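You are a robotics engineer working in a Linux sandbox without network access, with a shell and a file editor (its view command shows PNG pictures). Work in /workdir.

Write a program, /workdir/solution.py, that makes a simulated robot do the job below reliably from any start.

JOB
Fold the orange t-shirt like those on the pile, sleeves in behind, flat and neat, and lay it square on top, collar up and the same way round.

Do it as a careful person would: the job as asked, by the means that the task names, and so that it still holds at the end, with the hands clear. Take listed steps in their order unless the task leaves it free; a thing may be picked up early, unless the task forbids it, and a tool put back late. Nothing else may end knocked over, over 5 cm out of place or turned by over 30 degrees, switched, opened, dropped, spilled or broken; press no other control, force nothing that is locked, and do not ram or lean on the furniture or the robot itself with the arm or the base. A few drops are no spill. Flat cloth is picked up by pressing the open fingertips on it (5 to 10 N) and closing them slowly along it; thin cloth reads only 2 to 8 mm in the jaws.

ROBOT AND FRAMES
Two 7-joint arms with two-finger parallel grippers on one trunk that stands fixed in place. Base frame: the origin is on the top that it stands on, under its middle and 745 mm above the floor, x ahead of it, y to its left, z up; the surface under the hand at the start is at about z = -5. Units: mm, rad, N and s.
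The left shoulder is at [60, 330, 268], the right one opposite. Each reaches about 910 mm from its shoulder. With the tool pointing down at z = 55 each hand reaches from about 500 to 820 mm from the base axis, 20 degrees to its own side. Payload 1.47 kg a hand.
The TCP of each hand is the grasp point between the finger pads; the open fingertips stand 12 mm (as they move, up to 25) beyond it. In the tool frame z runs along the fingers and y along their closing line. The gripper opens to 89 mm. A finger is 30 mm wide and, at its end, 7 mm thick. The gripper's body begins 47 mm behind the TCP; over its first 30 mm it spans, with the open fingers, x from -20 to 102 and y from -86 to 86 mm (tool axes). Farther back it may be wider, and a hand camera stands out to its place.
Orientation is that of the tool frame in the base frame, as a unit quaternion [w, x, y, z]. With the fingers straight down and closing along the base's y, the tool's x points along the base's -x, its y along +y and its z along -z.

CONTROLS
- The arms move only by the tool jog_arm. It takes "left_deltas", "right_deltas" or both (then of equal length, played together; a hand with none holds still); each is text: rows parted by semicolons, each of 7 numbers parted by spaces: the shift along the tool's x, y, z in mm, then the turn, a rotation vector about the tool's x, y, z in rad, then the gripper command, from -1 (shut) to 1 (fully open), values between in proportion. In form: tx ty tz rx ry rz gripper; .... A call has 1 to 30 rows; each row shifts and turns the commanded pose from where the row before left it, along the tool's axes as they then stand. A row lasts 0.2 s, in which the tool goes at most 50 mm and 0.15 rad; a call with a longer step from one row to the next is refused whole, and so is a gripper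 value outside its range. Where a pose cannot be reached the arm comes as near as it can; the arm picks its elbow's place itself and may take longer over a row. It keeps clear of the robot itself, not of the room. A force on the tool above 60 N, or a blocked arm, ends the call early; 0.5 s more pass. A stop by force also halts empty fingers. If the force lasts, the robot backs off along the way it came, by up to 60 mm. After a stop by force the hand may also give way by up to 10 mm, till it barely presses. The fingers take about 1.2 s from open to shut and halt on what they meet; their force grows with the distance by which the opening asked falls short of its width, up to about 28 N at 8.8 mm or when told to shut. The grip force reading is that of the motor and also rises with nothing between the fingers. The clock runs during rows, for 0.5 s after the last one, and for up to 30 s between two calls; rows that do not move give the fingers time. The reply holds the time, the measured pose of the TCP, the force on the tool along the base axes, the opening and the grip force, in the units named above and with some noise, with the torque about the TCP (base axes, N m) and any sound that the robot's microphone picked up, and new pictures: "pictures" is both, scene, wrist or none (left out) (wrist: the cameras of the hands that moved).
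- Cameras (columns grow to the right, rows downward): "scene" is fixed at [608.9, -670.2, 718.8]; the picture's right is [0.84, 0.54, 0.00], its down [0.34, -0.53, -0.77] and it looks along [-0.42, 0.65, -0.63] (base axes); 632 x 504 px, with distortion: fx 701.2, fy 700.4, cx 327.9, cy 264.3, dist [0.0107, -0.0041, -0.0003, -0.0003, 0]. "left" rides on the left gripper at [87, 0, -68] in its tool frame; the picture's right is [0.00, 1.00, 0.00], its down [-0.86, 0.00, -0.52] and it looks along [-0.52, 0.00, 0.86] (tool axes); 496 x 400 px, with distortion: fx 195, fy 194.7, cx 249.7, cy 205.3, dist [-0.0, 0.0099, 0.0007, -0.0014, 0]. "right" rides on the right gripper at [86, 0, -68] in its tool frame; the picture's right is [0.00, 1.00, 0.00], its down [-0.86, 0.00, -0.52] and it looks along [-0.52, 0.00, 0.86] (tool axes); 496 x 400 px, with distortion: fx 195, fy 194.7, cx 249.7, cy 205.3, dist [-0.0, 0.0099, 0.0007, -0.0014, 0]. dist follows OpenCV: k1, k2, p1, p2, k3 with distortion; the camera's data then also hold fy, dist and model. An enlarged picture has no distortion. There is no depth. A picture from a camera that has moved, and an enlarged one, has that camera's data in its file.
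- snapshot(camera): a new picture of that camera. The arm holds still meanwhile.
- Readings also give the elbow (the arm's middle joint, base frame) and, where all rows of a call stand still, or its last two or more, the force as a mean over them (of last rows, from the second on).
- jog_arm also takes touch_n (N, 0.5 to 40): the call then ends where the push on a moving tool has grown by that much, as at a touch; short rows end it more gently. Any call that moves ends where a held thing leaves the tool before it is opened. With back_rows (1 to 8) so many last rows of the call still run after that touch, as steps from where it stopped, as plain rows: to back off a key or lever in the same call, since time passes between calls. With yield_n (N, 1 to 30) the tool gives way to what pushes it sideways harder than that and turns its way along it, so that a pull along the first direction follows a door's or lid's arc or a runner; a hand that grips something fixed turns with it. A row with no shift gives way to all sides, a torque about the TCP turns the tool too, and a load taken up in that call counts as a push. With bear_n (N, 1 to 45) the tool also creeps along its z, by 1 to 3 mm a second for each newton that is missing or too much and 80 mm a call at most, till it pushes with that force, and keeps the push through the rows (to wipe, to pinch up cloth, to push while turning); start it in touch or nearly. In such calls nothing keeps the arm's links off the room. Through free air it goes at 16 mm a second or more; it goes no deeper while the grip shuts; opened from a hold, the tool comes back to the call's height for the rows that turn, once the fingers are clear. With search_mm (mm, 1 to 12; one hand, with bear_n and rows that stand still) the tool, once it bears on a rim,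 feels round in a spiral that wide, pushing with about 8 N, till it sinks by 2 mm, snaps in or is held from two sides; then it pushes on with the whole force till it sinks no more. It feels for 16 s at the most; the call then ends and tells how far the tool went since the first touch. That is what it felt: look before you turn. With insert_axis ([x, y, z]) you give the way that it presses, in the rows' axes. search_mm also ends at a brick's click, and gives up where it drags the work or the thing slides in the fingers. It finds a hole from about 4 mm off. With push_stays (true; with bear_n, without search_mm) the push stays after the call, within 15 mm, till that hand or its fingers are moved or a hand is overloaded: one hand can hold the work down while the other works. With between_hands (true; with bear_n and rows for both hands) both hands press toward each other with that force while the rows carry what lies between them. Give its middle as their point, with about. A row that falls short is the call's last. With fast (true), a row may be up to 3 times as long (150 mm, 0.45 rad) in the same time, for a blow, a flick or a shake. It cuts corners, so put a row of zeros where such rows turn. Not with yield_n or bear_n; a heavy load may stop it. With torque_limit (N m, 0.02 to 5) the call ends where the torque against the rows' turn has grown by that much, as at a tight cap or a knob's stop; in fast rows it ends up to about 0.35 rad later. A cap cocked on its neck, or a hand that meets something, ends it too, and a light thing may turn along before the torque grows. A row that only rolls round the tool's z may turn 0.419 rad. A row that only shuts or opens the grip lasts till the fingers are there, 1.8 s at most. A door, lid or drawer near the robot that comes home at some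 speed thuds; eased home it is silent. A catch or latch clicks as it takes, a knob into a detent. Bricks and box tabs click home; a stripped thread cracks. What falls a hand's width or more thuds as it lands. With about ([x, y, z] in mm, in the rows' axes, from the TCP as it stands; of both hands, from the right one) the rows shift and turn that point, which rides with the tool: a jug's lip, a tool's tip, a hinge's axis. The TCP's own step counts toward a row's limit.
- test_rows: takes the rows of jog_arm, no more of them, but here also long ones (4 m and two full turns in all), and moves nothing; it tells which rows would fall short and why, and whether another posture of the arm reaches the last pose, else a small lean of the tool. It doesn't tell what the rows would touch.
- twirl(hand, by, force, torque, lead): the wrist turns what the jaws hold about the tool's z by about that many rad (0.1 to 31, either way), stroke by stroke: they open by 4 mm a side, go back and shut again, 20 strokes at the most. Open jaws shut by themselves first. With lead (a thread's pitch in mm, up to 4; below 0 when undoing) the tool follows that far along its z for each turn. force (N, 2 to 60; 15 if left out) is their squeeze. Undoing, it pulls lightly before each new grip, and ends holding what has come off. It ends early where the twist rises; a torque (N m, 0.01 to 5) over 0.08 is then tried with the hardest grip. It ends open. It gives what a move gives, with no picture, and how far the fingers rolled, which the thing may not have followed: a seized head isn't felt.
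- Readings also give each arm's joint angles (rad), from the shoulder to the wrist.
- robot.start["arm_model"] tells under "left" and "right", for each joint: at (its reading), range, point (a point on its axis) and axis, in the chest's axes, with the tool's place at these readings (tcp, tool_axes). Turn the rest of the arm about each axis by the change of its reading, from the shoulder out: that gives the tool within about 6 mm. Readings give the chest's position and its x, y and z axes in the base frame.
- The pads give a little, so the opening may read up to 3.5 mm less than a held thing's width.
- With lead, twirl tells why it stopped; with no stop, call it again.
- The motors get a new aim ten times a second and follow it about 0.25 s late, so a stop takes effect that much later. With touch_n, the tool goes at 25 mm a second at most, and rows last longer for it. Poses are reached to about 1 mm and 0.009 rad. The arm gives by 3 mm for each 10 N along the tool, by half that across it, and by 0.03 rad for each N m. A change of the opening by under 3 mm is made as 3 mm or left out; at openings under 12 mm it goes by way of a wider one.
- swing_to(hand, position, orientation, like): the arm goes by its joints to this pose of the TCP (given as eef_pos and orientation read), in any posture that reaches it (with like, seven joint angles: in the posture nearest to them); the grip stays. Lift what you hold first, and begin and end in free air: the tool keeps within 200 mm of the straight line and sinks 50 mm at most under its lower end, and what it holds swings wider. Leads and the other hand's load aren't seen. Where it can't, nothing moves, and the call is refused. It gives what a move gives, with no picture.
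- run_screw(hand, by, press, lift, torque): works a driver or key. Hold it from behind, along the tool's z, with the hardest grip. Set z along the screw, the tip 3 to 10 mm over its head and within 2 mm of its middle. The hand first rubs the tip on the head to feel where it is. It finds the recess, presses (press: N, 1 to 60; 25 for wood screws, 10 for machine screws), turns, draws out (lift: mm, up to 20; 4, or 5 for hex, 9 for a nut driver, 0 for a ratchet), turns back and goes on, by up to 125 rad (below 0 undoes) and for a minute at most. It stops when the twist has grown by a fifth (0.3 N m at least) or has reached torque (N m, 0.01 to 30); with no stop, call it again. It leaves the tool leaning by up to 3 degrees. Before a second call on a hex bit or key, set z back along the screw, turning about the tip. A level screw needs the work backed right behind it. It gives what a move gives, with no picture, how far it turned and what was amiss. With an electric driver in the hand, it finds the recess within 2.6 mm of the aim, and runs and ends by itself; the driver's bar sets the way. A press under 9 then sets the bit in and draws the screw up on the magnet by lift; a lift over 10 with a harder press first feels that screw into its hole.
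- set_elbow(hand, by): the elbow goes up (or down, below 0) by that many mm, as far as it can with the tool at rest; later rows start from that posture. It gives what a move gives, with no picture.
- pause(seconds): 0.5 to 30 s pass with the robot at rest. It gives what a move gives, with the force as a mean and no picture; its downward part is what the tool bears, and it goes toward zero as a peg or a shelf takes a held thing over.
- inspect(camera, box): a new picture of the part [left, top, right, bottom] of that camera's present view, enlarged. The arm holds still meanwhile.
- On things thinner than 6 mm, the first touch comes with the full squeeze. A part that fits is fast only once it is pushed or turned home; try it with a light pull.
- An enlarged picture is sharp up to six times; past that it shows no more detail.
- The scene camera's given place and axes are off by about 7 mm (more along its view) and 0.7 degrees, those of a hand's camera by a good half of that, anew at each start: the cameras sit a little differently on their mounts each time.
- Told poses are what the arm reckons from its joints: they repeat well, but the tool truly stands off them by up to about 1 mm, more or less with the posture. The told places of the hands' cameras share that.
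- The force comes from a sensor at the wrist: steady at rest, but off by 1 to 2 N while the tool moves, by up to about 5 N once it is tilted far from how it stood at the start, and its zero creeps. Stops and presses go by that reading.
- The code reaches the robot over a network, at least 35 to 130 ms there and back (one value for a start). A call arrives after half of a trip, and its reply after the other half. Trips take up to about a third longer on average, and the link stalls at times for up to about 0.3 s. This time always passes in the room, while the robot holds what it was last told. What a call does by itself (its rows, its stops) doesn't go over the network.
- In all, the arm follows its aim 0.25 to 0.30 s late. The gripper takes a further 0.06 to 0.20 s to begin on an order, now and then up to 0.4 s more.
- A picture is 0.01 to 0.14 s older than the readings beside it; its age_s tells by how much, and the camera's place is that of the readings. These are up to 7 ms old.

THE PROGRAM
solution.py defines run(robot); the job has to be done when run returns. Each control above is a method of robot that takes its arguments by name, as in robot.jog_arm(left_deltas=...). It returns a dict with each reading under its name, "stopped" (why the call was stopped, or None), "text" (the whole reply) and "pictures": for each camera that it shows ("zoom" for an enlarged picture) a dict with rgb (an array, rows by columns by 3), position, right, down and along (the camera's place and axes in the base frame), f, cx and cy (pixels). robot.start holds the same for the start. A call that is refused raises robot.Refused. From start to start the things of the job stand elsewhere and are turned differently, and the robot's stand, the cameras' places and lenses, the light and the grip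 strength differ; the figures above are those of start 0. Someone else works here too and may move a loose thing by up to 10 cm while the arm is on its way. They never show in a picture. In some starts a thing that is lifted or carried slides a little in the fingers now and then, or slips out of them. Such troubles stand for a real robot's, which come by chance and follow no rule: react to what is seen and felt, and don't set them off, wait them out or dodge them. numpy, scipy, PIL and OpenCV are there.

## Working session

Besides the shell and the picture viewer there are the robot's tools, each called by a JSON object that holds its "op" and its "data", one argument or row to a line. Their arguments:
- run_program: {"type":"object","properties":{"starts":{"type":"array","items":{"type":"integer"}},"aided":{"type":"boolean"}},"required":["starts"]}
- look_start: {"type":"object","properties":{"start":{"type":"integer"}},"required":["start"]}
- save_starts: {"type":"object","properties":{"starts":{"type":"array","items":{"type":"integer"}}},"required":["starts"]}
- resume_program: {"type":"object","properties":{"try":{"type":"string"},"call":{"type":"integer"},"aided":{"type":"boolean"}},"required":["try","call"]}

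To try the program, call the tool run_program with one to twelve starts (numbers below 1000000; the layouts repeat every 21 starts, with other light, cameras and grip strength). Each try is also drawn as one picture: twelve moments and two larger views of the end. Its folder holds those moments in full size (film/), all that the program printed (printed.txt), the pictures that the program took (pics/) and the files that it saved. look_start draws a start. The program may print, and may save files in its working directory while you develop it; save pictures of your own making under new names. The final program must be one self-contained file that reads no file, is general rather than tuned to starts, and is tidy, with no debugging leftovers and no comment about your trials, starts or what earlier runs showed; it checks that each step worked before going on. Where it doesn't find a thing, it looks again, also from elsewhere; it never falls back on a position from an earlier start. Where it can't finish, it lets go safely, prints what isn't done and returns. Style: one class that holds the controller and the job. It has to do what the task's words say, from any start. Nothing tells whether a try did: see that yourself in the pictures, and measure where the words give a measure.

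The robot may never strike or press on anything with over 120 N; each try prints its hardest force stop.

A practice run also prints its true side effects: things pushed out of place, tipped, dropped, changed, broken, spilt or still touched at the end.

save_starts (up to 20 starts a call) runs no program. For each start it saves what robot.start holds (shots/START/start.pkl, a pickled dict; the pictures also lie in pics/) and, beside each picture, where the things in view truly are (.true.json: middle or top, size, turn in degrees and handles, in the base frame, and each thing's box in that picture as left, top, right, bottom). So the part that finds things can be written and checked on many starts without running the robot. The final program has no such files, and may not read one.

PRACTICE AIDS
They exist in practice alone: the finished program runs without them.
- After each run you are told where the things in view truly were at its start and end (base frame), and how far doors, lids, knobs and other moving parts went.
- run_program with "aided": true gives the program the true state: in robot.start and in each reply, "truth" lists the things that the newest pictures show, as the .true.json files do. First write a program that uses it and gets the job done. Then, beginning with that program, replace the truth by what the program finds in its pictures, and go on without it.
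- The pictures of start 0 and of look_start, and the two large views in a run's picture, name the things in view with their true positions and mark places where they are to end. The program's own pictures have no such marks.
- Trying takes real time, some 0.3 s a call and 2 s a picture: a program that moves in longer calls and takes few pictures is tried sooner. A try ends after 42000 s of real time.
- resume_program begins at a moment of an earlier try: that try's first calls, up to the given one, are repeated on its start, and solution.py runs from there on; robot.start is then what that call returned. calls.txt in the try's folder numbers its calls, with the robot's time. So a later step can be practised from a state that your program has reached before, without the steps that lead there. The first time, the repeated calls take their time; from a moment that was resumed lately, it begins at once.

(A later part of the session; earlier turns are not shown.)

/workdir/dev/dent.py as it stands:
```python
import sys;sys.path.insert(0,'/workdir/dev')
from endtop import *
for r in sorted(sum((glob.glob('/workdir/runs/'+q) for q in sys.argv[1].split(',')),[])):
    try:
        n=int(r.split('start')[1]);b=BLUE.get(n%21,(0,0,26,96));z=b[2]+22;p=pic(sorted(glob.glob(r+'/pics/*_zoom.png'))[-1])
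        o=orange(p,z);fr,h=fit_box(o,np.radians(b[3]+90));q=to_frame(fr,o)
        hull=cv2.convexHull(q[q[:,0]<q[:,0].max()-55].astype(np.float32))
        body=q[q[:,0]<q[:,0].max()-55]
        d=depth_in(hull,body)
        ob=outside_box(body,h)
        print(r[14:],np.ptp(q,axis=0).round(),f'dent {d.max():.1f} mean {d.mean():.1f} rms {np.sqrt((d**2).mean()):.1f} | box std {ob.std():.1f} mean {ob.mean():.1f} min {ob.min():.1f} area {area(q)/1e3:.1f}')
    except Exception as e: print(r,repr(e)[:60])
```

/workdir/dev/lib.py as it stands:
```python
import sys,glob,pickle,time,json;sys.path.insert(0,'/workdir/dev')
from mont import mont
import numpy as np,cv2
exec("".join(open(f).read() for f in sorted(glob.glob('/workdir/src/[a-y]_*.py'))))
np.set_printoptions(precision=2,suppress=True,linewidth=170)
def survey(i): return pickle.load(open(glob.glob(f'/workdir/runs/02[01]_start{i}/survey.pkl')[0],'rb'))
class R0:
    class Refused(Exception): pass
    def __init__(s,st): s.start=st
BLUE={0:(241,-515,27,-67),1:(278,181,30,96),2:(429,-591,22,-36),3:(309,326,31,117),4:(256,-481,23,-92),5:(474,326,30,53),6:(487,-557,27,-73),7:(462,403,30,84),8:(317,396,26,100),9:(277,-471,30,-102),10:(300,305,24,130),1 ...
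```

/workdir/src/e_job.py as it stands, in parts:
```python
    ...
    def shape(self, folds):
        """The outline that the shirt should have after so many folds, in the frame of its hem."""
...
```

```bash
cd /workdir && cat dev/dry.py dev/plan.py | head -120; cat src/z_dev.py dev/exp.py
```

```text
"""dry run of the job's motions with ideal cloth"""
import sys,os;os.environ['OMP_NUM_THREADS']=os.environ['OPENBLAS_NUM_THREADS']='1';sys.path.insert(0,'/workdir/dev')
from lib import *
import mock,traceback
exec(open('/workdir/solution.py').read())
ROOMS=pickle.load(open('/workdir/runs/rooms.pkl','rb'))
exec(open('/workdir/dev/why.py').read())
class Dry(Exp):
    def reach_for(s,plan):
        if plan[0]>25: s.robot.log('WHY '+sys._getframe(2).f_code.co_name+' '+why(s,plan[2]))
        s.drawn.append((s.shirt,plan[2]))
        return super().reach_for(plan)
    def approach(s,tracks):
        try: super().approach(tracks)
        except RuntimeError as e:
            L=e.__traceback__.tb_next.tb_frame.f_locals;P=L['postures'];n=L['count']
            print(s.i,'NOWAY final',*[f.round() for f in L['final']]);d=dijkstra(L['costs'],indices=0)[:-1].reshape(n,n);print(' reach',np.isfinite(d).any(1)*1,np.isfinite(d).any(0)*1)
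            for h in HANDS:
                print(' ',h,P[h][0],P[h][1],s.body(h,P[h],40)[1].round())
                r=s.swing_rooms(h,P).min(0);print('   from',r[0,:,0].round(),'to goal',r[:,1].max(-1).round())
            raise SystemError
    def survey(s):
        super().survey()
        return [(h,r['pictures'][NAMES[h]]) for r in survey(s.i) for h in HANDS]
    def read_room(s,shots):
        for k in('edges','walls','pile','pile_half'): setattr(s,k,ROOMS[s.i][k])
        for k in('mount','white'): setattr(s,k,np.array([ROOMS[s.i][k][h] for h in NAMES]))
        s.fake=ROOMS[s.i]['heap'];s.up=False
    def move(s,tracks,**k):
        if 'touch_n' in k:
            (h,t),=tracks.items();t[0][2]=0 if t[0][2]<0 else 40;super().move(tracks);raise RuntimeError('touch')
        super().move(tracks,**k)
    def look(s,places,height=4):
        fr=sys._getframe(2);who=fr.f_code.co_name;L=fr.f_locals;P=np.r_[BLUE[s.i][:2],np.radians(BLUE[s.i][3]+90)] if s.pile_shape is None else s.pile
        if who=='trail_out': s.fake=to_base(s.lastsite,[(0,0),(60,-30),(300,-40),(470,0),(300,50),(60,90),(60,30)])
        elif who=='free_hem': s.fake=to_base(L['site'],[(0,159),(0,-159),(240,-160),(290,-230),(290,230),(240,160)]);s.up=True
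        elif who=='turn_over': s.fake=to_base(L['site'],SHIRT[::-1]);s.up=s.up!=L['flip']
        elif who=='fold': s.fake=places;s.up=L['goal']==3
        elif who=='slide_pile' and L['stacked']: s.fake=places
        elif who=='see_packet': s.fake=to_base(L['frame'],box((109,89)))
        def warmth(shots,centre,half,height):
            cells=centre+mesh(*[np.linspace(-half,half,500)]*2);w=np.zeros((500,500),np.float32)
            def fill(p,v): cv2.fillPoly(w,[((p-centre+half)*499/2/half).round().astype(np.int32)[:,::-1]],v)
            fill(to_base(P,[(107,87),(-107,87),(-107,-87),(107,-87),(107,-45),(95,0),(107,45)]),-.6);fill(s.fake,1)
            if s.up: fill(centroid(s.fake)+box((20,20)),0)
            return cells,w
        s.warmth=warmth;out=ShirtFolder.look(s,places,height);del s.warmth;return out
def one(n):
    os.makedirs(f'/tmp/mock/start{n}',exist_ok=True);os.chdir(f'/tmp/mock/start{n}')
    m=mock.Mock(n);m.nw=8;s=Dry(Tap(m));s.i=n%21;s.vary(n);s.drawn=[];t0=time.time()
    try: s.do_job()
    except SystemError: pass
    P=np.array(m.path);B=[s.body(h,P[:,1+7*h:8+7*h],P[:,15+h]) for h in HANDS];r=np.array([B[0][1],B[1][1],room_between(B[0][0],B[1][0])])
    print(n,'t',m.st['t'],'calls',m.n,'cpu',round(time.time()-t0),'rooms',*[l.split('room=')[1].split()[0]+'/'+l.split('cost=')[1].split()[0] for l in open('log.txt') if 'HOLD' in l],'sites',*[l.split('cost=')[1].split()[0] for l in open('log.txt') if 'SITE' in l],'least',r.min(1).round(),P[r.argmin(1),0],flush=True)
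    im=np.full((280,400,3),255,np.uint8)
    def px(p): p=np.asarray(p);return np.c_[(800-p[:,1])/4,(880-p[:,0])/4].astype(np.int32)
    P=mesh(880-4*np.arange(280.),800-4*np.arange(400.));im[np.minimum(s.on_table(P),s.to_things(P))<0]=190
    im[(s.walls[:,2]-P@s.walls[:,:2].T).min(-1)<0]=(90,140,90)
    def draw(p,c,closed=True): cv2.polylines(im,[px(p)],closed,c,1,cv2.LINE_AA)
    draw(to_base(s.pile,[(0,0),(110,0)]),(255,0,0))
    for k,(o,t) in enumerate(s.drawn):
        if k<3 or k in(len(s.drawn)-1,len(s.drawn)-4): draw(o,[(0,0,0),(200,200,0),(200,0,200),(0,120,255)][min(k,3)])
    for h,t in (t if s.drawn else {}).items():
        draw(t,(0,160,0),False)
    return im
if __name__=='__main__':
    import multiprocessing as mp
    L=list(map(int,sys.argv[1:])) or range(20)
    mont(mp.Pool(2).map(one,L,1),'/workdir/dev/m.png',5,labels=list(map(str,L)))
import sys,os;os.environ['OMP_NUM_THREADS']=os.environ['OPENBLAS_NUM_THREADS']='1';sys.path.insert(0,'/workdir/dev')
from lib import *
SRC="".join(open(f).read() for f in sorted(glob.glob('/workdir/src/[a-y]_*.py')))
for ab in os.environ.get('SUB','').split('||'):
    if ab: a,b=ab.split('=>');assert a in SRC,a;SRC=SRC.replace(a,b)
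exec(SRC)
exec(open('/workdir/dev/why.py').read())
ROOMS=pickle.load(open('/workdir/runs/rooms.pkl','rb'))
def room(i):
    s=ShirtFolder(R0(pickle.load(open(f'/workdir/shots/{i%21}/start.pkl','rb'))));s.random=np.random.default_rng(i);i%=21
    for k in('edges','walls','heap'): setattr(s,k,ROOMS[i][k])
    s.pile=np.r_[BLUE[i][:2],np.radians(BLUE[i][3]+90)];s.pile_half=np.array([111,93.]);return s
def canvas(s):
    im=np.full((280,400,3),255,np.uint8)
    def px(p): p=np.asarray(p);return np.c_[(800-p[:,1])/4,(880-p[:,0])/4].astype(np.int32)
    P=mesh(880-4*np.arange(280.),800-4*np.arange(400.));im[np.minimum(s.on_table(P),s.to_things(P))<0]=190
    im[(s.walls[:,2]-P@s.walls[:,:2].T).min(-1)<0]=(90,140,90)
    def draw(p,c,closed=True): cv2.polylines(im,[px(p)],closed,c,1,cv2.LINE_AA)
    draw(to_base(s.pile,[(0,0),(110,0)]),(255,0,0))
    return im,draw
def one(i):
    s=room(i);t0=time.time();s.landing=s.find_landing();t2=time.time()
    c,F=s.folding_site(lay_by_hem);t1=time.time();im,draw=canvas(s)
    s.frame=F;s.shirt=to_base(F,s.shape(3));pk=s.packet();o=to_frame(pk,s.shirt)
    best=lambda pk:s.best_carry(pk,o)
    P=[s.assign([lay_by_hem(F)])[0]]+[s.assign([s.next_fold(k,s.shape(k),F)],.8)[0] for k in range(3)]+[best(pk)]
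    if P[-1][1]<0: p,g=s.best_drag(pk,o);P+=[p,best(g)];draw(to_base(g,o),(200,0,200))
    draw(to_base(F,SHIRT),(0,120,255))
    for h,t in P[-1][2].items(): draw(t,((0,160,0),(0,0,200))[h],False)
    print(i,F.round(1),s.landing,f'cost {c:.0f} cpu {t2-t0:.0f} {t1-t2:.0f} clear {s.to_things(to_base(F,along_outline(SHIRT,10))).min():.0f} over {-s.on_table(to_base(F,SHIRT)).min():.0f}',*[f'{p[1]:.0f}/{p[0]:.0f}' for p in P],*[f'\n     {k} '+why(s,p[2]) for k,p in enumerate(P) if p[1]<3],flush=True)
    return im
if __name__=='__main__':
  import multiprocessing as mp
  L=list(map(int,sys.argv[1:])) or range(20)
  mont(mp.Pool(2).map(one,L,1),'/workdir/dev/m.png',5,labels=list(map(str,L)))


import pickle, os, sys, time, glob, traceback, json
class Tap:
    """counts and logs calls"""
    def __init__(s, robot):
        s.r = robot; s.start = robot.start; s.Refused = robot.Refused; s.n = 0; s.last = robot.start; s.t0 = time.time()
        s.out = open("log.txt", "w")
    def log(s, m): print(f"#{s.n} [{time.time()-s.t0:.0f}s t={s.last.get('t')}] {m}", file=s.out, flush=True)
    def __getattr__(s, name):
        def call(**kw):
            who = "<".join(f.name for f in traceback.extract_stack()[-2:-9:-1] if f.name not in ("command", "logged", "attempt"))[:40]
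            s.n += 1
            try: r = getattr(s.r, name)(**kw)
            except s.Refused as e: s.log(f"REFUSED {name} {e}"); raise
            s.last = r
            if "left_joint angles" in r:
                f = lambda v: " ".join(f"{x:.0f}" for x in v)
                sh = [x[x.find("("):] for x in r["text"].split("\n") if "out of reach" in x]
                s.log(f"  {who} {'STOP '+r['stopped'] if r['stopped'] else ''} " + " | ".join(f"{f(r[h+'_eef_pos'])} o={r[h+'_opening']} F={f(r[h+'_contact_force'])} q={' '.join(f'{x:.1f}' for x in r[h+'_joint angles'])}" for h in NAMES) + (f" SHORT {sh}" if sh else ""))
            return r
        return call
def tstr(r):
    for t in r.get("truth", []):
        if t["name"].startswith("orange"):
            return f"own={np.array(t['own_corners']).astype(int).tolist()} neck={np.array(t['neck']).astype(int).tolist()} open={t['lies_open']} top={t['top_z']}"
class Dev(ShirtFolder):
    k = 0
    def look(s, places, height=4.0, *a, **kw):
        out = super().look(places, height, *a, **kw); r = s.robot.last
        name = next(f.name for f in traceback.extract_stack()[-2::-1] if f.name not in ("see_shirt", "look"))
        s.k += 1; hand = min(HANDS, key=lambda h: norm(s.read_pose(h)[0] - r["pictures"]["zoom"]["position"]))
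        pickle.dump(dict(pic=r["pictures"]["zoom"], truth=r.get("truth"), hand=hand, places=places, height=height, n=s.robot.n, t=r.get("t"),
                         state={k: v for k, v in s.__dict__.items() if k not in ("robot", "lens")}), open(f"{s.k:02d}_{name}.pkl", "wb"))
        s.robot.log(f"LOOK {s.k:02d}_{name} z={s.table_z:.1f} {tstr(r)}")
        return out
    def read_room(s, shots):
        super().read_room(shots); s.robot.log(f"WALLS {[(round(float(heading(w)), 1), int(w[2])) for w in s.walls]}")
    def reach_for(s, plan):
        s.robot.log(f"HOLD room={plan[1]:.0f} cost={plan[0]:.0f} " + " ".join(f"{h}:{np.round(v[0,:2]).tolist()} yaw={v[0,3]:.1f} tilt={norm(v[0,4:6]):.2f},{norm(v[-1,4:6]):.2f} j3={v[0,7]:.1f}" for h, v in plan[2].items()))
        return super().reach_for(plan)
    def site(s, *a):
        t0 = time.time(); out = super().site(*a); s.lastsite = out[1]
        s.robot.log(f"SITE {sys._getframe(1).f_code.co_name} cost={out[0]:.0f} {out[1].round(2)} {time.time()-t0:.0f}s"); return out
    def slide_pile(s, goal):
        s.robot.log(f"SLIDE {s.pile.round(2)} to {goal.round(2)}")
        try: super().slide_pile(goal)
        finally: s.robot.log(f"SLID {(s.pile - goal).round(2)}")
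    def packet(s):
        p, h = fit_box(s.shirt, s.frame[2] + np.pi); q, o, ps = to_frame(p, s.shirt), to_frame(s.pile, s.shirt), s.pile_shape
        s.robot.log(f"PACKET {to_frame(s.pile, p[:2]).round()} {wrap(p[2] - s.pile[2]):.2f} over {(np.ptp(q, axis=0) - np.ptp(ps, axis=0)).round()} jut {outside_box(q, h).max():.0f} lack {-depth_in(q, ps).min():.0f} edges {np.r_[o.max(0) - ps.max(0), o.min(0) - ps.min(0)].round()}")
        return super().packet()
    def swing(s, hand, w):
        t = s.robot.last.get("t"); ok = super().swing(hand, w); d = np.abs(s.read(hand, "joint angles") - s.posture(hand, w)).max()
        if ok and d > 0.1: s.robot.log(f"POSTURE off by {d:.2f} wanted {s.posture(hand, w).round(1)}")
        return ok
    def command(s, control, **kw):
        try: super().command(control, **kw)
        finally:
            B = [s.body(h, s.read(h, "joint angles"), s.state[h][6]) for h in HANDS]; r = [B[0][1], B[1][1], room_between(B[0][0], B[1][0])]
            if min(r) < 0: s.robot.log(f"TIGHT {np.round(r)}")
    def lies_as(s, folds, *a):
        L = {}
        def prof(frame, event, arg):
            if event == "return" and frame.f_code.co_name == "lies_as": L.update(frame.f_locals)
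        sys.setprofile(prof)
        try: ok = super().lies_as(folds, *a)
        finally: sys.setprofile(None)
        s.robot.log(f"LIES {folds} {ok} miss={L['missing']:.0f} sur={L['surplus']:.0f} up={s.face_up} {L['frame'].round(2)}")
        return ok
    def attempt(s, step, *a):
        def logged(*a):
            try: step(*a)
            except RuntimeError as e: s.robot.log(f"TROUBLE {step.__name__}: {e}"); raise
        logged.__name__ = step.__name__
        if time.time() - s.robot.t0 > LIMIT: raise TimeoutError("dev limit")
        return super().attempt(logged, *a)
LIMIT = 4200
def run(robot):
    tap = Tap(robot); n = int(os.getcwd().split("start")[-1])
    try:
        if robot.start["t"] == 0: s = Exp(tap); s.vary(n); s.do_job()
        else:
            d = pickle.load(open(glob.glob(f"/workdir/runs/{RESUME[n]}*.pkl")[0], "rb"))
            s = Exp.__new__(Exp); s.__dict__.update(d["state"]); s.robot = tap; tap.n = d["n"]
            s.lens = [pickle.load(open("/workdir/shots/0/start.pkl", "rb"))["pictures"][h] for h in NAMES]
            s.resumed(n)
    except Exception as e:
        tap.log("FAILED " + traceback.format_exc()); print("failed:", repr(e)[:150])
RESUME = {}; LIMIT = 9000
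class Exp(Dev):
    def vary(s, n): pass
```

```bash
cd /workdir && python3 dev/dent.py '094*' | tail -8; python3 dev/endtop.py '094*' 3 480; cat dev/zs.py | head -30; ls runs/094_start126009 runs/094_start126009/film
```

```text
094_start126009 [231. 189.] dent 3.3 mean 0.7 rms 1.1 | box std 2.1 mean -2.1 min -8.8 area 39.6
094_start126011 [223. 194.] dent 4.8 mean 1.2 rms 1.7 | box std 2.9 mean -3.0 min -9.4 area 37.8
094_start126013 [232. 185.] dent 2.1 mean 0.5 rms 0.7 | box std 1.4 mean -1.2 min -7.1 area 39.1
094_start126017 [227. 204.] dent 4.8 mean 1.0 rms 1.6 | box std 3.0 mean -2.1 min -13.1 area 41.3
094_start126020 [215. 189.] dent 4.9 mean 1.2 rms 1.9 | box std 3.5 mean -2.9 min -15.9 area 35.5
"""all enlarged pictures of a run from above"""
import sys;sys.path.insert(0,'/workdir/dev')
from endtop import *
r=glob.glob('/workdir/runs/'+sys.argv[1])[0];size=int(sys.argv[3]);half=float(sys.argv[4]);F=sorted(glob.glob(r+'/pics/*_zoom.png'),key=lambda f:int(f.split('/')[-1].split('_')[0]))[int(sys.argv[5]) if len(sys.argv)>5 else 0:];ims=[]
calls=[l.split()[0] for l in open(r+'/calls.txt') if 'inspect' in l][-len(F):]
for f in F:
    p=pic(f);h,w=p['rgb'].shape[:2];c=land(camera_of(p),np.array([[(w/2-p['cx'])/p['f'],(h/2-p['cy'])/p['f'],1]]),0)[0]
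    o=orange(p,5);c=c if o is None else (o.min(0)+o.max(0))/2
    ims.append(view(p,c,0,5,half,size))
mont(ims,'/workdir/dev/'+(sys.argv[6] if len(sys.argv)>6 else 'm.png'),int(sys.argv[2]),labels=calls)
runs/094_start126009:
calls.txt
film
film.png
pics
printed.txt
solution.py

runs/094_start126009/film:
00_0s.png
01_19s.png
02_37s.png
03_48s.png
04_97s.png
05_118s.png
06_144s.png
07_205s.png
08_251s.png
09_281s.png
10_334s.png
11_378s.png
```

View /workdir/dev/m.png

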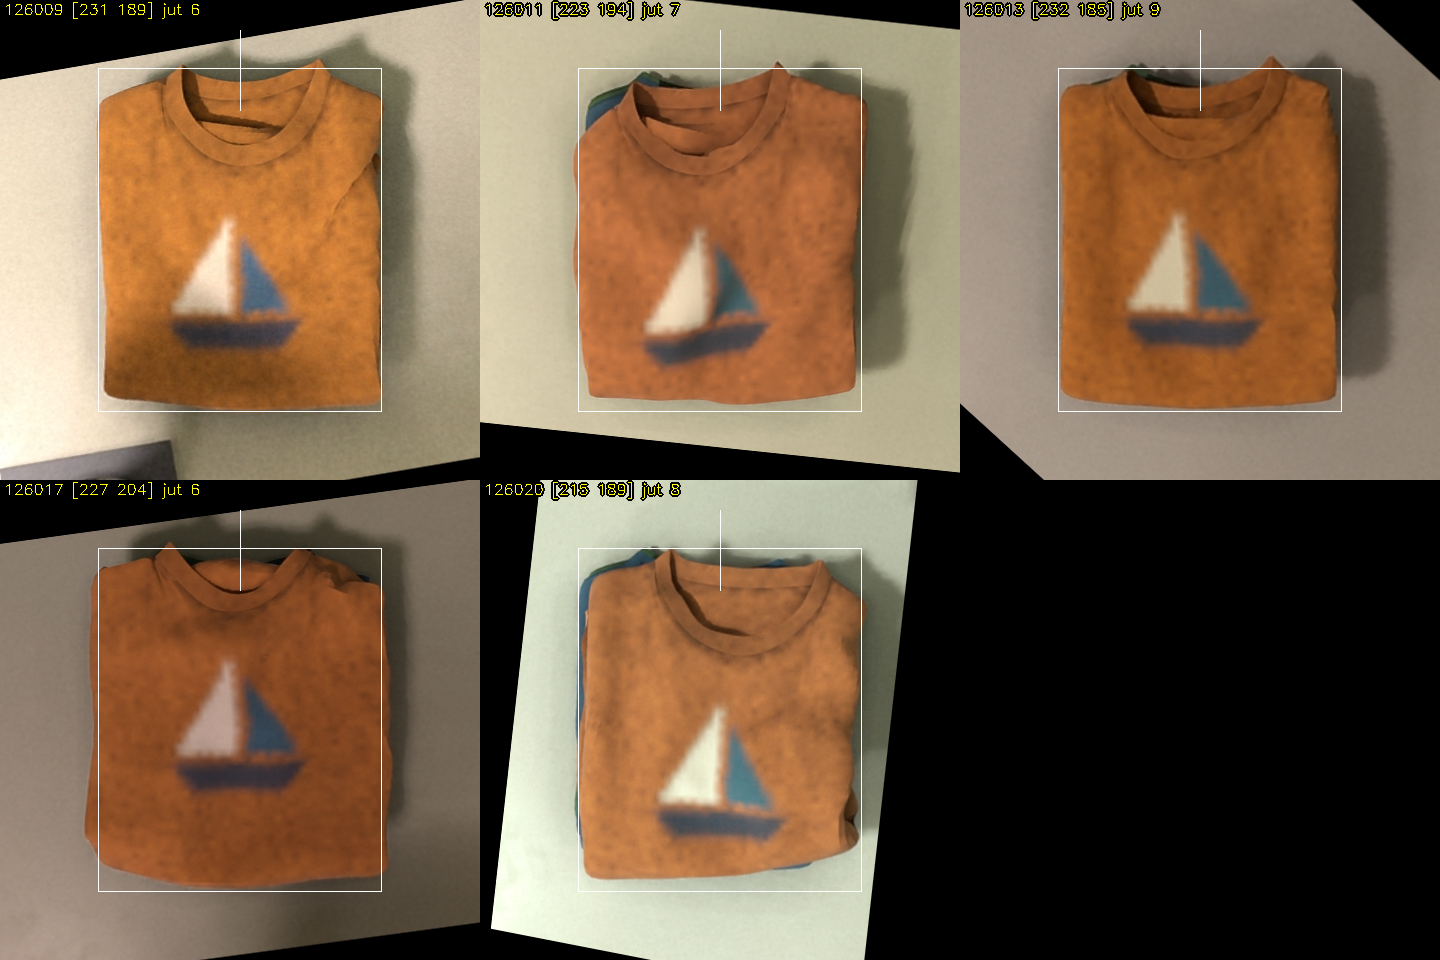

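View /workdir/runs/094_start126011/film.png

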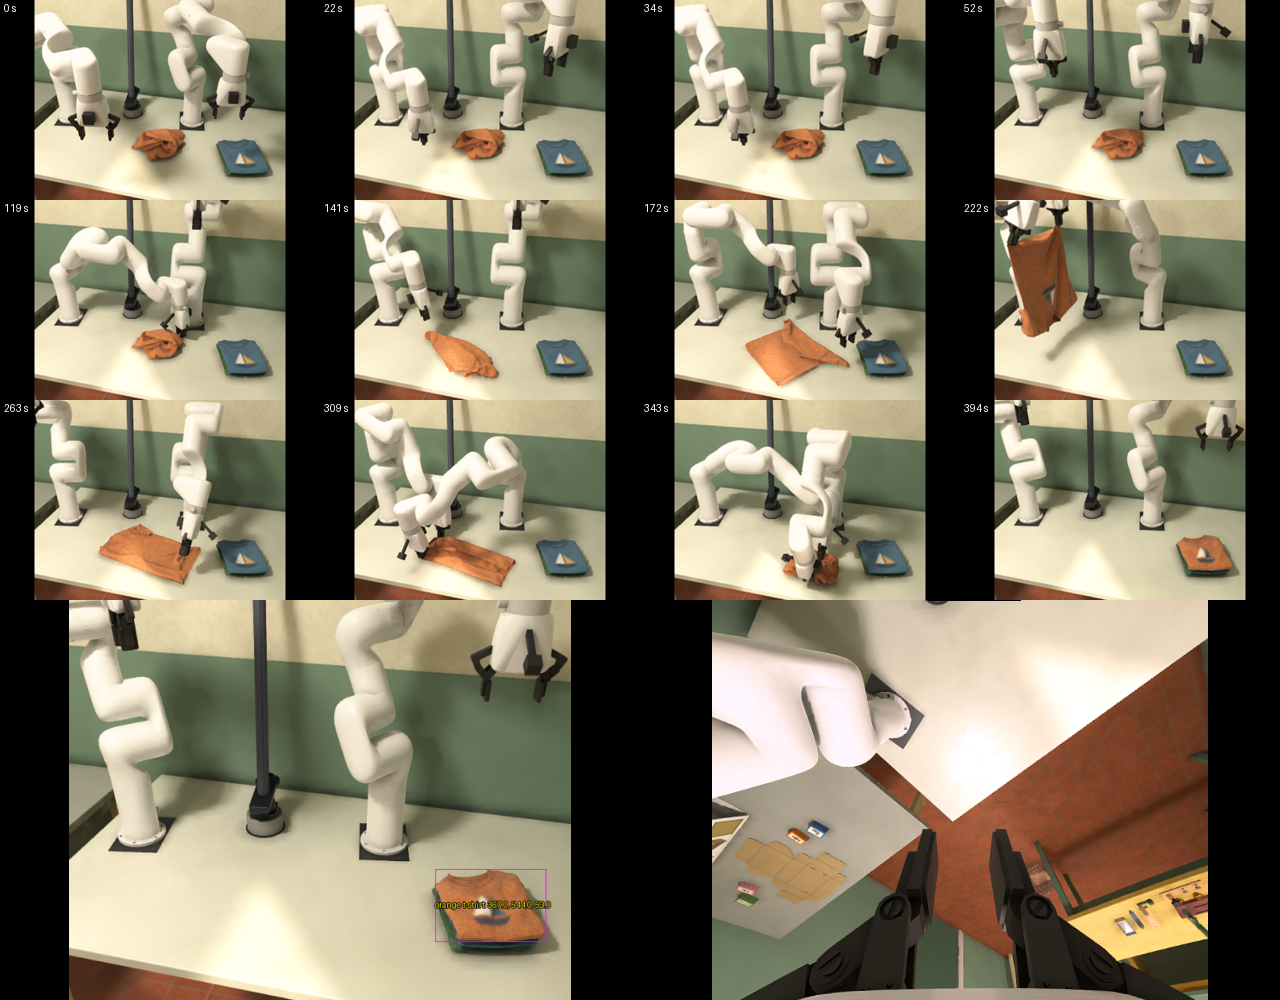

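View /workdir/runs/094_start126020/film.png

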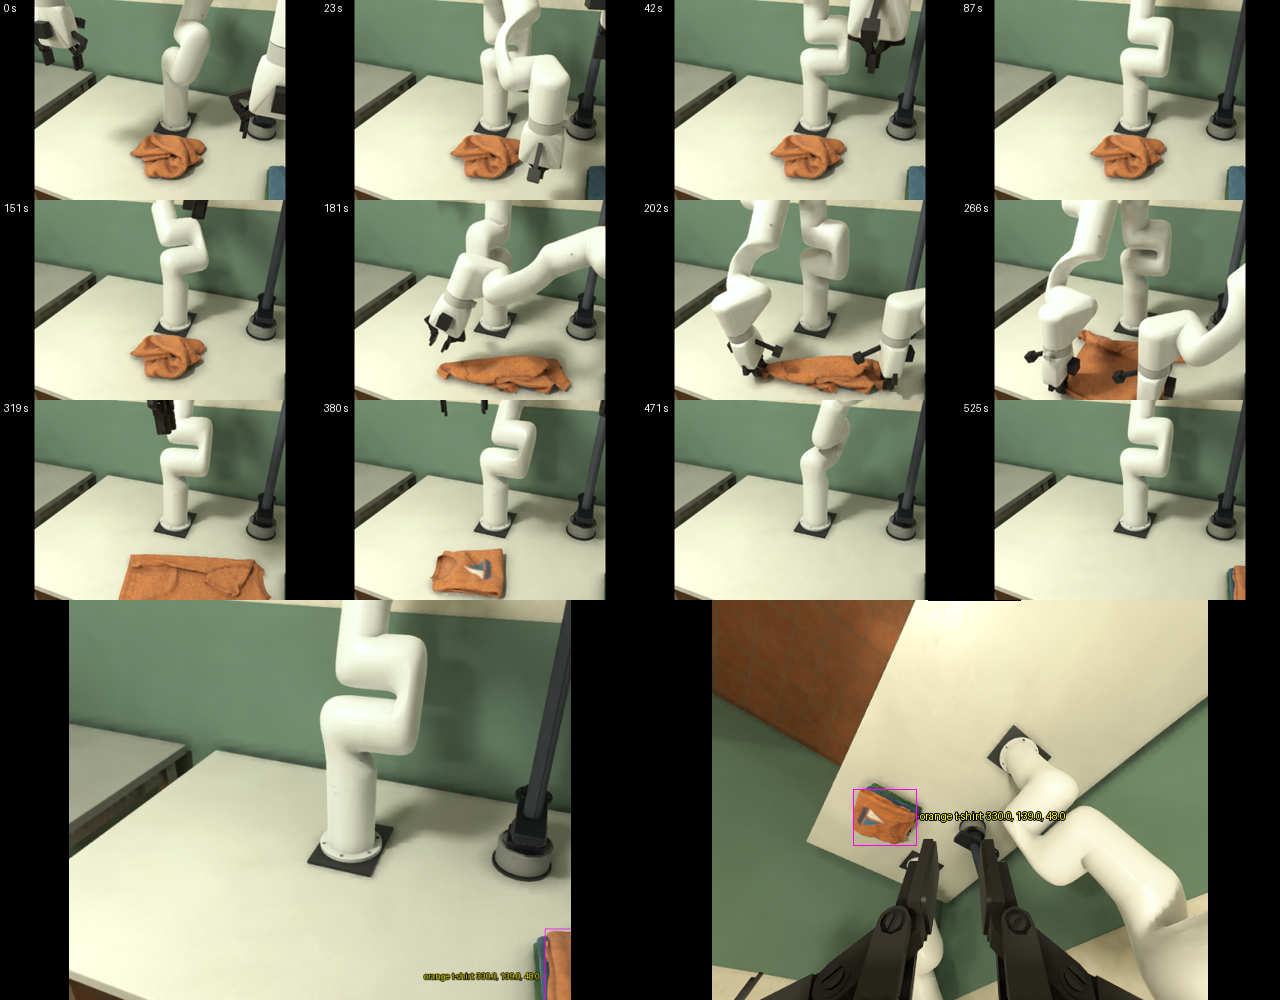

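```bash
cd /workdir && cat dev/endtop.py | head -50; python3 - <<'E'
import cv2,glob,numpy as np
ims=[]
for r in ['092_start126003','094_start126011','094_start126020','094_start126017']:
    F=sorted(glob.glob(f'runs/{r}/pics/*_zoom.png'),key=lambda f:int(f.split('/')[-1].split('_')[0]))
    im=cv2.imread(F[-1]);h,w=im.shape[:2];s=480/max(h,w);im=cv2.resize(im,None,fx=s,fy=s);c=np.zeros((480,480,3),np.uint8);c[:im.shape[0],:im.shape[1]]=im[:480,:480]
    cv2.putText(c,r,(5,18),0,.6,(0,255,255),1)
    f=cv2.imread(sorted(glob.glob(f'runs/{r}/film/*'))[-1]);hs=cv2.cvtColor(f,cv2.COLOR_BGR2HSV);m=((hs[...,0]>7)&(hs[...,0]<18)&(hs[...,1]>130)&(hs[...,2]>120)).astype(np.uint8)
    f0=cv2.imread(sorted(glob.glob(f'runs/{r}/film/*'))[0]);m&=(np.abs(f.astype(int)-f0).sum(2)>70)
    n,l,st,ce=cv2.connectedComponentsWithStats(m);k=1+st[1:,4].argmax() if n>1 else 0
    z=cv2.resize(cv2.getRectSubPix(f,(190,190),tuple(ce[k])),(480,480),interpolation=cv2.INTER_CUBIC)
    ims.append(np.vstack([c,z]))
cv2.imwrite('dev/m.png',np.hstack(ims))
E
```

```text
"""last enlarged picture of each run, from above"""
import sys;sys.path.insert(0,'/workdir/dev')
from lib import *
def pic(f):
    j=json.load(open(f[:-3]+'json'));j=j.get('camera',j) if isinstance(j.get('camera'),dict) else j
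    p={k:(np.array(v) if isinstance(v,list) else v) for k,v in j.items()};p['rgb']=cv2.imread(f)[...,::-1].copy();return p
def view(p,c,ang,z,half,size):
    ax=np.linspace(half,-half,size);P=c+turned(mesh(ax,ax),ang);cam=camera_of(p)
    px=pixels_of(p,(at_height(P,z)-cam[0])@cam[1].T).astype(np.float32)
    return cv2.remap(np.ascontiguousarray(p['rgb'][...,::-1]),px,None,cv2.INTER_LINEAR)
def orange(p,z):
    P=np.array([250,0])+mesh(*[np.linspace(-850,850,1100)]*2);w=np.nan_to_num(tints(p,camera_of(p),at_height(P,z)))
    return outline_of(P,(w[...,0]>.75)&(w[...,1]>-.08))
if __name__=='__main__':
    ims=[];L=[];size=int(sys.argv[3]) if len(sys.argv)>3 else 480
    for r in sorted(sum((glob.glob('/workdir/runs/'+q) for q in sys.argv[1].split(',')),[])):
        n=int(r.split('start')[1]);b=BLUE.get(n%21,(0,0,26,96));z=b[2]+22;p=pic(sorted(glob.glob(r+'/pics/*_zoom.png'))[-1])
        o=orange(p,z);fr,h=fit_box(o,np.radians(b[3]+90));q=to_frame(fr,o);im=view(p,fr[:2],fr[2],z,160,size)
        k=size/320;cv2.rectangle(im,(int(size/2-94.5*k),int(size/2-114.5*k)),(int(size/2+94.5*k),int(size/2+114.5*k)),(255,255,255),1);cv2.line(im,(size//2,30),(size//2,110),(255,255,255),1)
        ims.append(im);L.append(f"{n} {np.ptp(q,axis=0).round().astype(int)} jut {outside_box(q,h).max():.0f}")
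    mont(ims,'/workdir/dev/m.png',int(sys.argv[2]) if len(sys.argv)>2 else 4,labels=L)
```

View /workdir/dev/m.png

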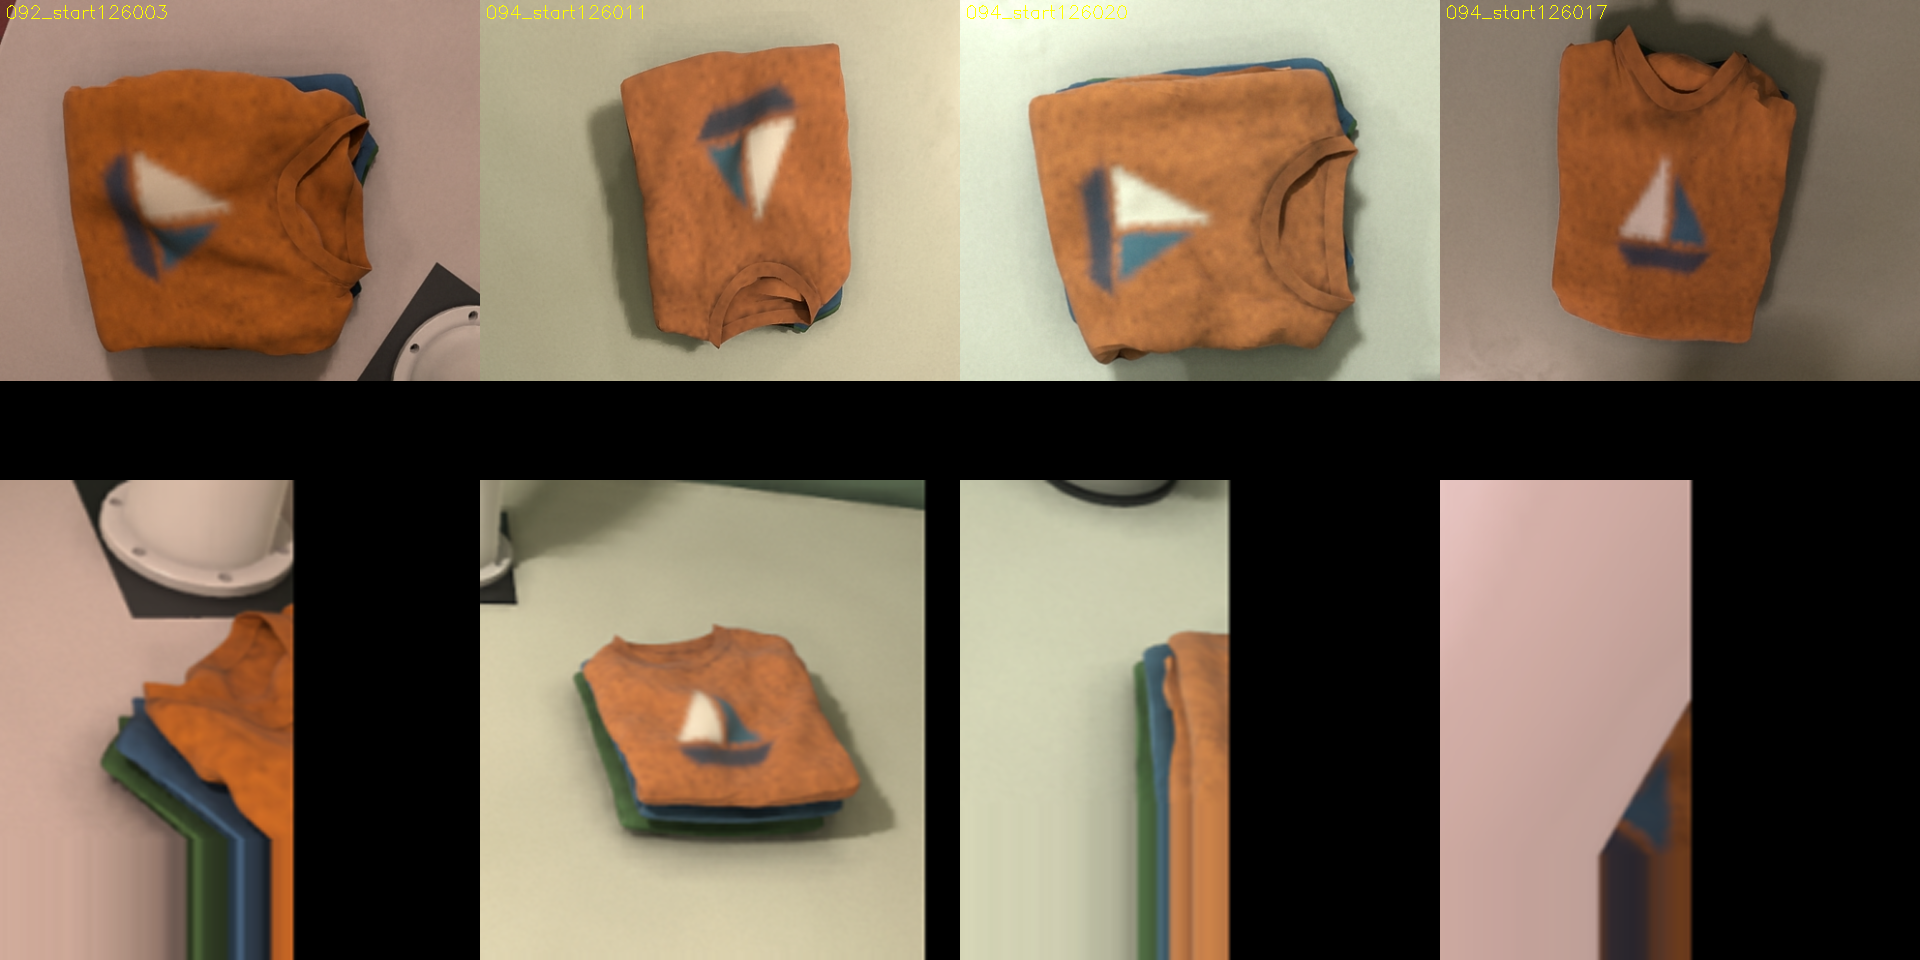

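```bash
cd /workdir && cat src/b_cloth.py | sed -n 1,330p
```

```text
# -------------------------------------------------------------------- the shirt's outline

def corners_of(outline):
    """An outline's outward corners."""
    bend = wrap(heading(np.roll(outline, -15, 0) - outline) - heading(outline - np.roll(outline, 15, 0)))
    sharpest = np.max([np.roll(bend, shift) for shift in range(-15, 16)], 0)
    return outline[(bend == sharpest) & (bend > 0.1)]


def outermost(points, direction):
    return points[np.argmax(points @ np.asarray(direction, float))]


def waviness(edge):
    """How far the points of an edge lie inside a string drawn taut round them, as a root mean square."""
    return np.sqrt(np.mean(depth_in(cv2.convexHull(edge.astype(np.float32)), edge) ** 2))


def find_hem(outline):
    """The frame of a hem that lies free, heading into the shirt, and its two corners; None if none shows.

    A hem is a straight edge of the right length, with a side leading squarely away from each end.
    """
    found = []
    for middle in range(0, len(outline), 3):
        rim = np.take(outline, middle + np.arange(-150, 151), axis=0, mode="wrap")
        frame = np.r_[rim[100:201].mean(0), heading(rim[200] - rim[100]) + QUARTER]
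        rim = to_frame(frame, rim)
        sides = unit(rim[[10, 290]] - rim[[50, 250]])
        ends = rim[[50, 250]] - sides * rim[[50, 250], :1] / np.maximum(sides[:, :1], 0.1)
        corners = np.array([outermost(rim, (-1, side)) for side in SIDES])
        faults = np.abs(np.r_[(ends[:, 1] * SIDES - 152) / 22, heading(sides) / 0.52, np.ptp(heading(sides)) / 0.6,
                              np.abs(rim[100:201, 0]).max() / 16, norm(corners - ends) / 39])
        if faults.max() < 1 and area(outline) > 80000:
            found.append((faults.sum(), to_base(frame, corners)))
    if not found:
        return None
    _, corners = min(found, key=lambda option: option[0])
    return np.r_[corners.mean(0), heading(corners[1] - corners[0]) + QUARTER], corners


def find_collar(outline):
    """How far the collar lies beside the shirt's middle line, in the frame of the hem; zero if it doesn't show."""
    collar = along_outline(SHIRT, 3) - (LENGTH, 0)
    collar = collar[norm(collar) < 76]
    shifts = np.arange(-33, 34, 3)
    frames = mesh(LENGTH - 9 + shifts, shifts, np.linspace(-0.24, 0.24, 7)).reshape(-1, 1, 3)
    misses = np.minimum(cKDTree(outline).query(to_base(frames, collar))[0], 10).mean(1)
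    return frames[misses.argmin(), 0, 1] if misses.min() < 5 else 0.0


def fit_points(points, outline, frame):
    """The frame near a given one that lays points on an outline."""
    near, scale = cKDTree(outline), np.array([1, 1, 0.005])
    return least_squares(lambda trial: np.r_[near.query(to_base(trial, points))[0], 0.5 * (trial - frame) / scale],
                         frame, loss="cauchy", f_scale=6, x_scale=scale, max_nfev=60).x


# -------------------------------------------------------------------- the hands' tracks

def pinch(place, yaw, opening, shift=0):
    """Shuts the fingers on the cloth at a place; the hand moves there by some shift as they shut."""
    return [*(way(place - shift, height, yaw, opening=opening) for height in (HOVER, 3)), way(place, 9, yaw)]


def shutting(waypoint, place):
    """Rests at a waypoint, then shuts the fingers slowly on the way to a place; they follow sooner than the arm."""
    track = np.repeat([waypoint], 10, axis=0)
    track[4:, :2] += np.outer((0.2, 0.4, 0.6, 0.8, 1, 1), place - waypoint[:2])
    track[4:, 6] *= np.linspace(1, 0, 6)
    return opened(track, track[:, 6:7] * (track[:, 6:7] > 14))


def release(waypoint, onward, opening=26):
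    """Opens the fingers a little, brushes the cloth out of them and leaves upward."""
    return [waypoint + way(share * np.asarray(onward), rise, 0, opening=opening)
            for share, rise in ((0, 0), (1, 6), (1, 40), (0, HOVER))]


def carry(first, second):
    """Joins two jobs so that the hands keep their distance while they turn from the one to the other."""
    ways = np.linspace(first[-1], second[0], 6)
    spread = first[-1, :, :2] - first[-1, :, :2].mean(0)
    ways[..., :2] = ways[..., :2].mean(1, keepdims=True) + turned(spread, ways[..., 3] - ways[0, :, 3])
    return np.concatenate([first, ways[1:-1], second])


def trail(place, inward, lane):
    """Lifts the shirt by one spot, turns it and trails it out along a lane, so that its far end comes first."""
    yaw = inward + wrap(lane[2] - inward - 1.7) - lane[2]
    lay = [way((along, 0), height, yaw) for along, height in ((140, 530), (40, 420), (260, 130), (400, 55), (450, 14))]
    return np.vstack([*pinch(place, inward, 28), way(place, 200, inward),
                      placed(lane, lay + release(lay[-1], (20, 0), 32))])[:, None]


def hang_by_ends(ends, draw, site):
    """Lifts the shirt by both ends, the left one first, lowers it at a site's origin and draws it out so far."""
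    yaw, half = heading(ends[0] - ends[1]), 0.48 * norm(ends[0] - ends[1])
    lift = [pinch(end, yaw, 28) + [way(end + 0.04 * (ends.mean(0) - end), 250, yaw)] for end in ends]
    steps = ((10, draw + 90), (-20, draw + 40), (draw - 90, 50), (draw, 14))
    lay = [[way((along, across), height, wrap(QUARTER, yaw - site[2])) for along, height in steps]
           for across in (half, -half)]
    lay = [track + release(track[-1], (0, 0), 40) for track in lay]
    return carry(np.stack(lift, 1), placed(site, np.stack(lay, 1)))


def lay_by_hem(site, half=145.0):
    """Shakes the shirt that hangs from its hem, lays it down collar first and draws it on to unroll the collar."""
    lay = [[way((LENGTH + 65, across), 530, QUARTER), way((LENGTH + 50, across), 425, QUARTER),
            way((150, across), 75, QUARTER), way((10, across), 14, QUARTER, (0.5, 0))] for across in (half, -half)]
    return placed(site, np.stack([track + release(track[-1], (-15, 0)) for track in lay], 1))


def hang_by_hem(hem, corners, site, flip):
    """Peels the shirt off the table by its hem and lays it down at a site, if asked on its other face."""
    spots, yaw = corners + turned([(2, -14), (2, 14)], hem[2]), hem[2] + QUARTER
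    lift = [pinch(spot, yaw, 30) + [way(spot + 150 * toward(hem[2]), 465, yaw)] for spot in spots]
    lay = lay_by_hem(site, norm(spots[0] - spots[1]) / 2 - 1)
    lay[..., 3] = yaw + wrap(site[2] - hem[2] + flip * np.pi)
    return carry(np.stack(lift, 1), lay[:, ::-1] if flip else lay)


def fold_over(place, end, yaw, opening, arch):
    """Takes the cloth's edge and carries it over an arch: shares of the way, heights and backward tilts.

    The inner finger stays at the place while the outer one shuts, so that the shirt is not dragged along.
    """
    onward = unit(end - place)
    track = [way(place + share * (end - place), height, yaw, -tilt * onward) for share, height, tilt in arch]
    return np.array(pinch(place, yaw, opening, opening / 2 * onward) + track + release(track[-1], 22 * onward, 24))


def fold_flap(place, across):
    """Takes the cloth at a place and lays it over sideways, in the shirt's frame."""
    end, steps = np.array([place[0], across]), np.arange(1, 7) / 6
    heights = 8 + 6 * steps + 0.36 * norm(end - place) * np.sin(np.pi * steps)
    return fold_over(place, end, 0, 30, zip((1 - np.cos(np.pi * steps)) / 2, heights, 0.55 * steps))


def fold_side(outline, crease):
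    """Folds a side in by its hem corner and its sleeve, in the shirt's frame."""
    side = np.sign(crease)
    corner = outermost(outline, (-1, side)) + (14, -17 * side)
    sleeve = outermost(outline, (0.3, side)) + (-4, -20 * side)
    tracks = [fold_flap(corner, 2 * crease - corner[1] - 3 * side), fold_flap(sleeve, 2 * crease - sleeve[1])]
    return np.stack(tracks, 1)


def tuck(tip, crease):
    """Folds in a tip that sticks out beyond a crease, in the shirt's frame."""
    side, jut = np.sign(crease), abs(tip[1] - crease)
    spot = tip - (0, side * min(20, jut - 3))
    return fold_flap(spot, spot[1] - side * (35 + 1.3 * jut))[:, None]


def fold_down(outline):
    """Folds the collar half over the hem half by the shoulders, in the shirt's frame.

    The hands keep low until the sleeves are rolled under, so that these can't swing out.
    """
    hem, chest = (outline[np.abs(outline[:, 0] - along) < 15, 1] for along in (35, 385))
    sway, tracks = (hem.min() + hem.max() - chest.min() - chest.max()) / 2, []
    arch = ((0.02, 35, 0), (0.13, 55, 0.1), (0.29, 60, 0.24), (0.48, 70, 0.4),
            (0.69, 120, 0.4), (0.9, 88, 0.4), (1, 22, 0.4))
    for side in (1, -1):
        across = side * ((side * chest).max() - 17)
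        spot = np.array([outline[np.abs(outline[:, 1] - across) < 3, 0].max() - 32, across])
        splay = way((0, 0), 0, 0, (0, -0.18 * side))
        tracks.append(fold_over(spot, np.array([-10, across + sway + 3 * side]), QUARTER, 45, arch) + splay)
    return np.stack(tracks, 1)


def edge_of(outline, angle, beside=0.0):
    """The frame, heading outward, of the point where a line from beside the origin leaves an outline."""
    points = turned(outline, -angle)
    return np.r_[turned((points[np.abs(points[:, 1] - beside) < 15, 0].max(), beside), angle), angle]


def sides_of(outline):
    """The edges by which both hands hold the folded shirt in balance."""
    return [edge_of(outline, side * QUARTER, -12 * side) for side in (1, -1)]


def at_edge(edge, floor, steps):
    """A track at an edge of the folded shirt, from steps: how far inward, how high over a floor and how wide open."""
    return placed(edge, [way((-inward, 0), floor + height, QUARTER, (-0.42, 0), opening)
                         for inward, height, opening in steps])


def drag(edge, packet, goal):
    """Draws the folded shirt over the table by an edge, from its frame to another."""
    return np.vstack([placed(packet, at_edge(edge, 0, SCOOP)), placed(goal, at_edge(edge, 0, LAY))])[:, None]


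def set_down(edges, floor):
    """Both hands lower the folded shirt, fold first, and pull it taut, in the frame in which it is to lie."""
    job = np.stack([at_edge(edge, floor, ((44, 90, 0), (44, 56, 0)) + LAY) for edge in edges], 1)
    job[:3, :, 0] -= [[RUN_IN], [RUN_IN], [RUN_IN / 3]]
    return job


def pick_up(edges, floor, height):
    """Both hands take the folded shirt by its sides and lift it, letting it sag to a stiff trough, in its frame."""
    return np.stack([at_edge(edge, floor, SCOOP + ((44, height - floor, 0),)) for edge in edges], 1)


def pats(floor):
    """Pats the folded shirt flat down its middle and along its creases, in its frame."""
    side = np.array([(-90, 55), (-35, 66), (20, 66), (72, 66)])
    spots = [(10, 0), (-40, 0), (-90, 0), *side, *side[::-1] * (1, -1)]
    return np.array([[way(spot, floor + height, 0, opening=25)] for spot in spots for height in (60, 25, 8, 60)])


def push(half, start, goal):
    """Slides the pile from one frame to another, with both fingertips against the side of its lowest shirt."""
    angle = QUARTER * np.round(heading(-to_frame(start, goal[:2])) / QUARTER)
    steps = ((50, HOVER), (42, 4), (10, 4), (42, 8), (50, HOVER))
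    track = [way((gap, 0), height, 0, (-0.38, 0), 60) for gap, height in steps]
    track = placed(np.r_[toward(angle) * half, angle], track)
    return np.vstack([placed(start, track[:2]), placed(goal, track[2:])])[:, None]
```

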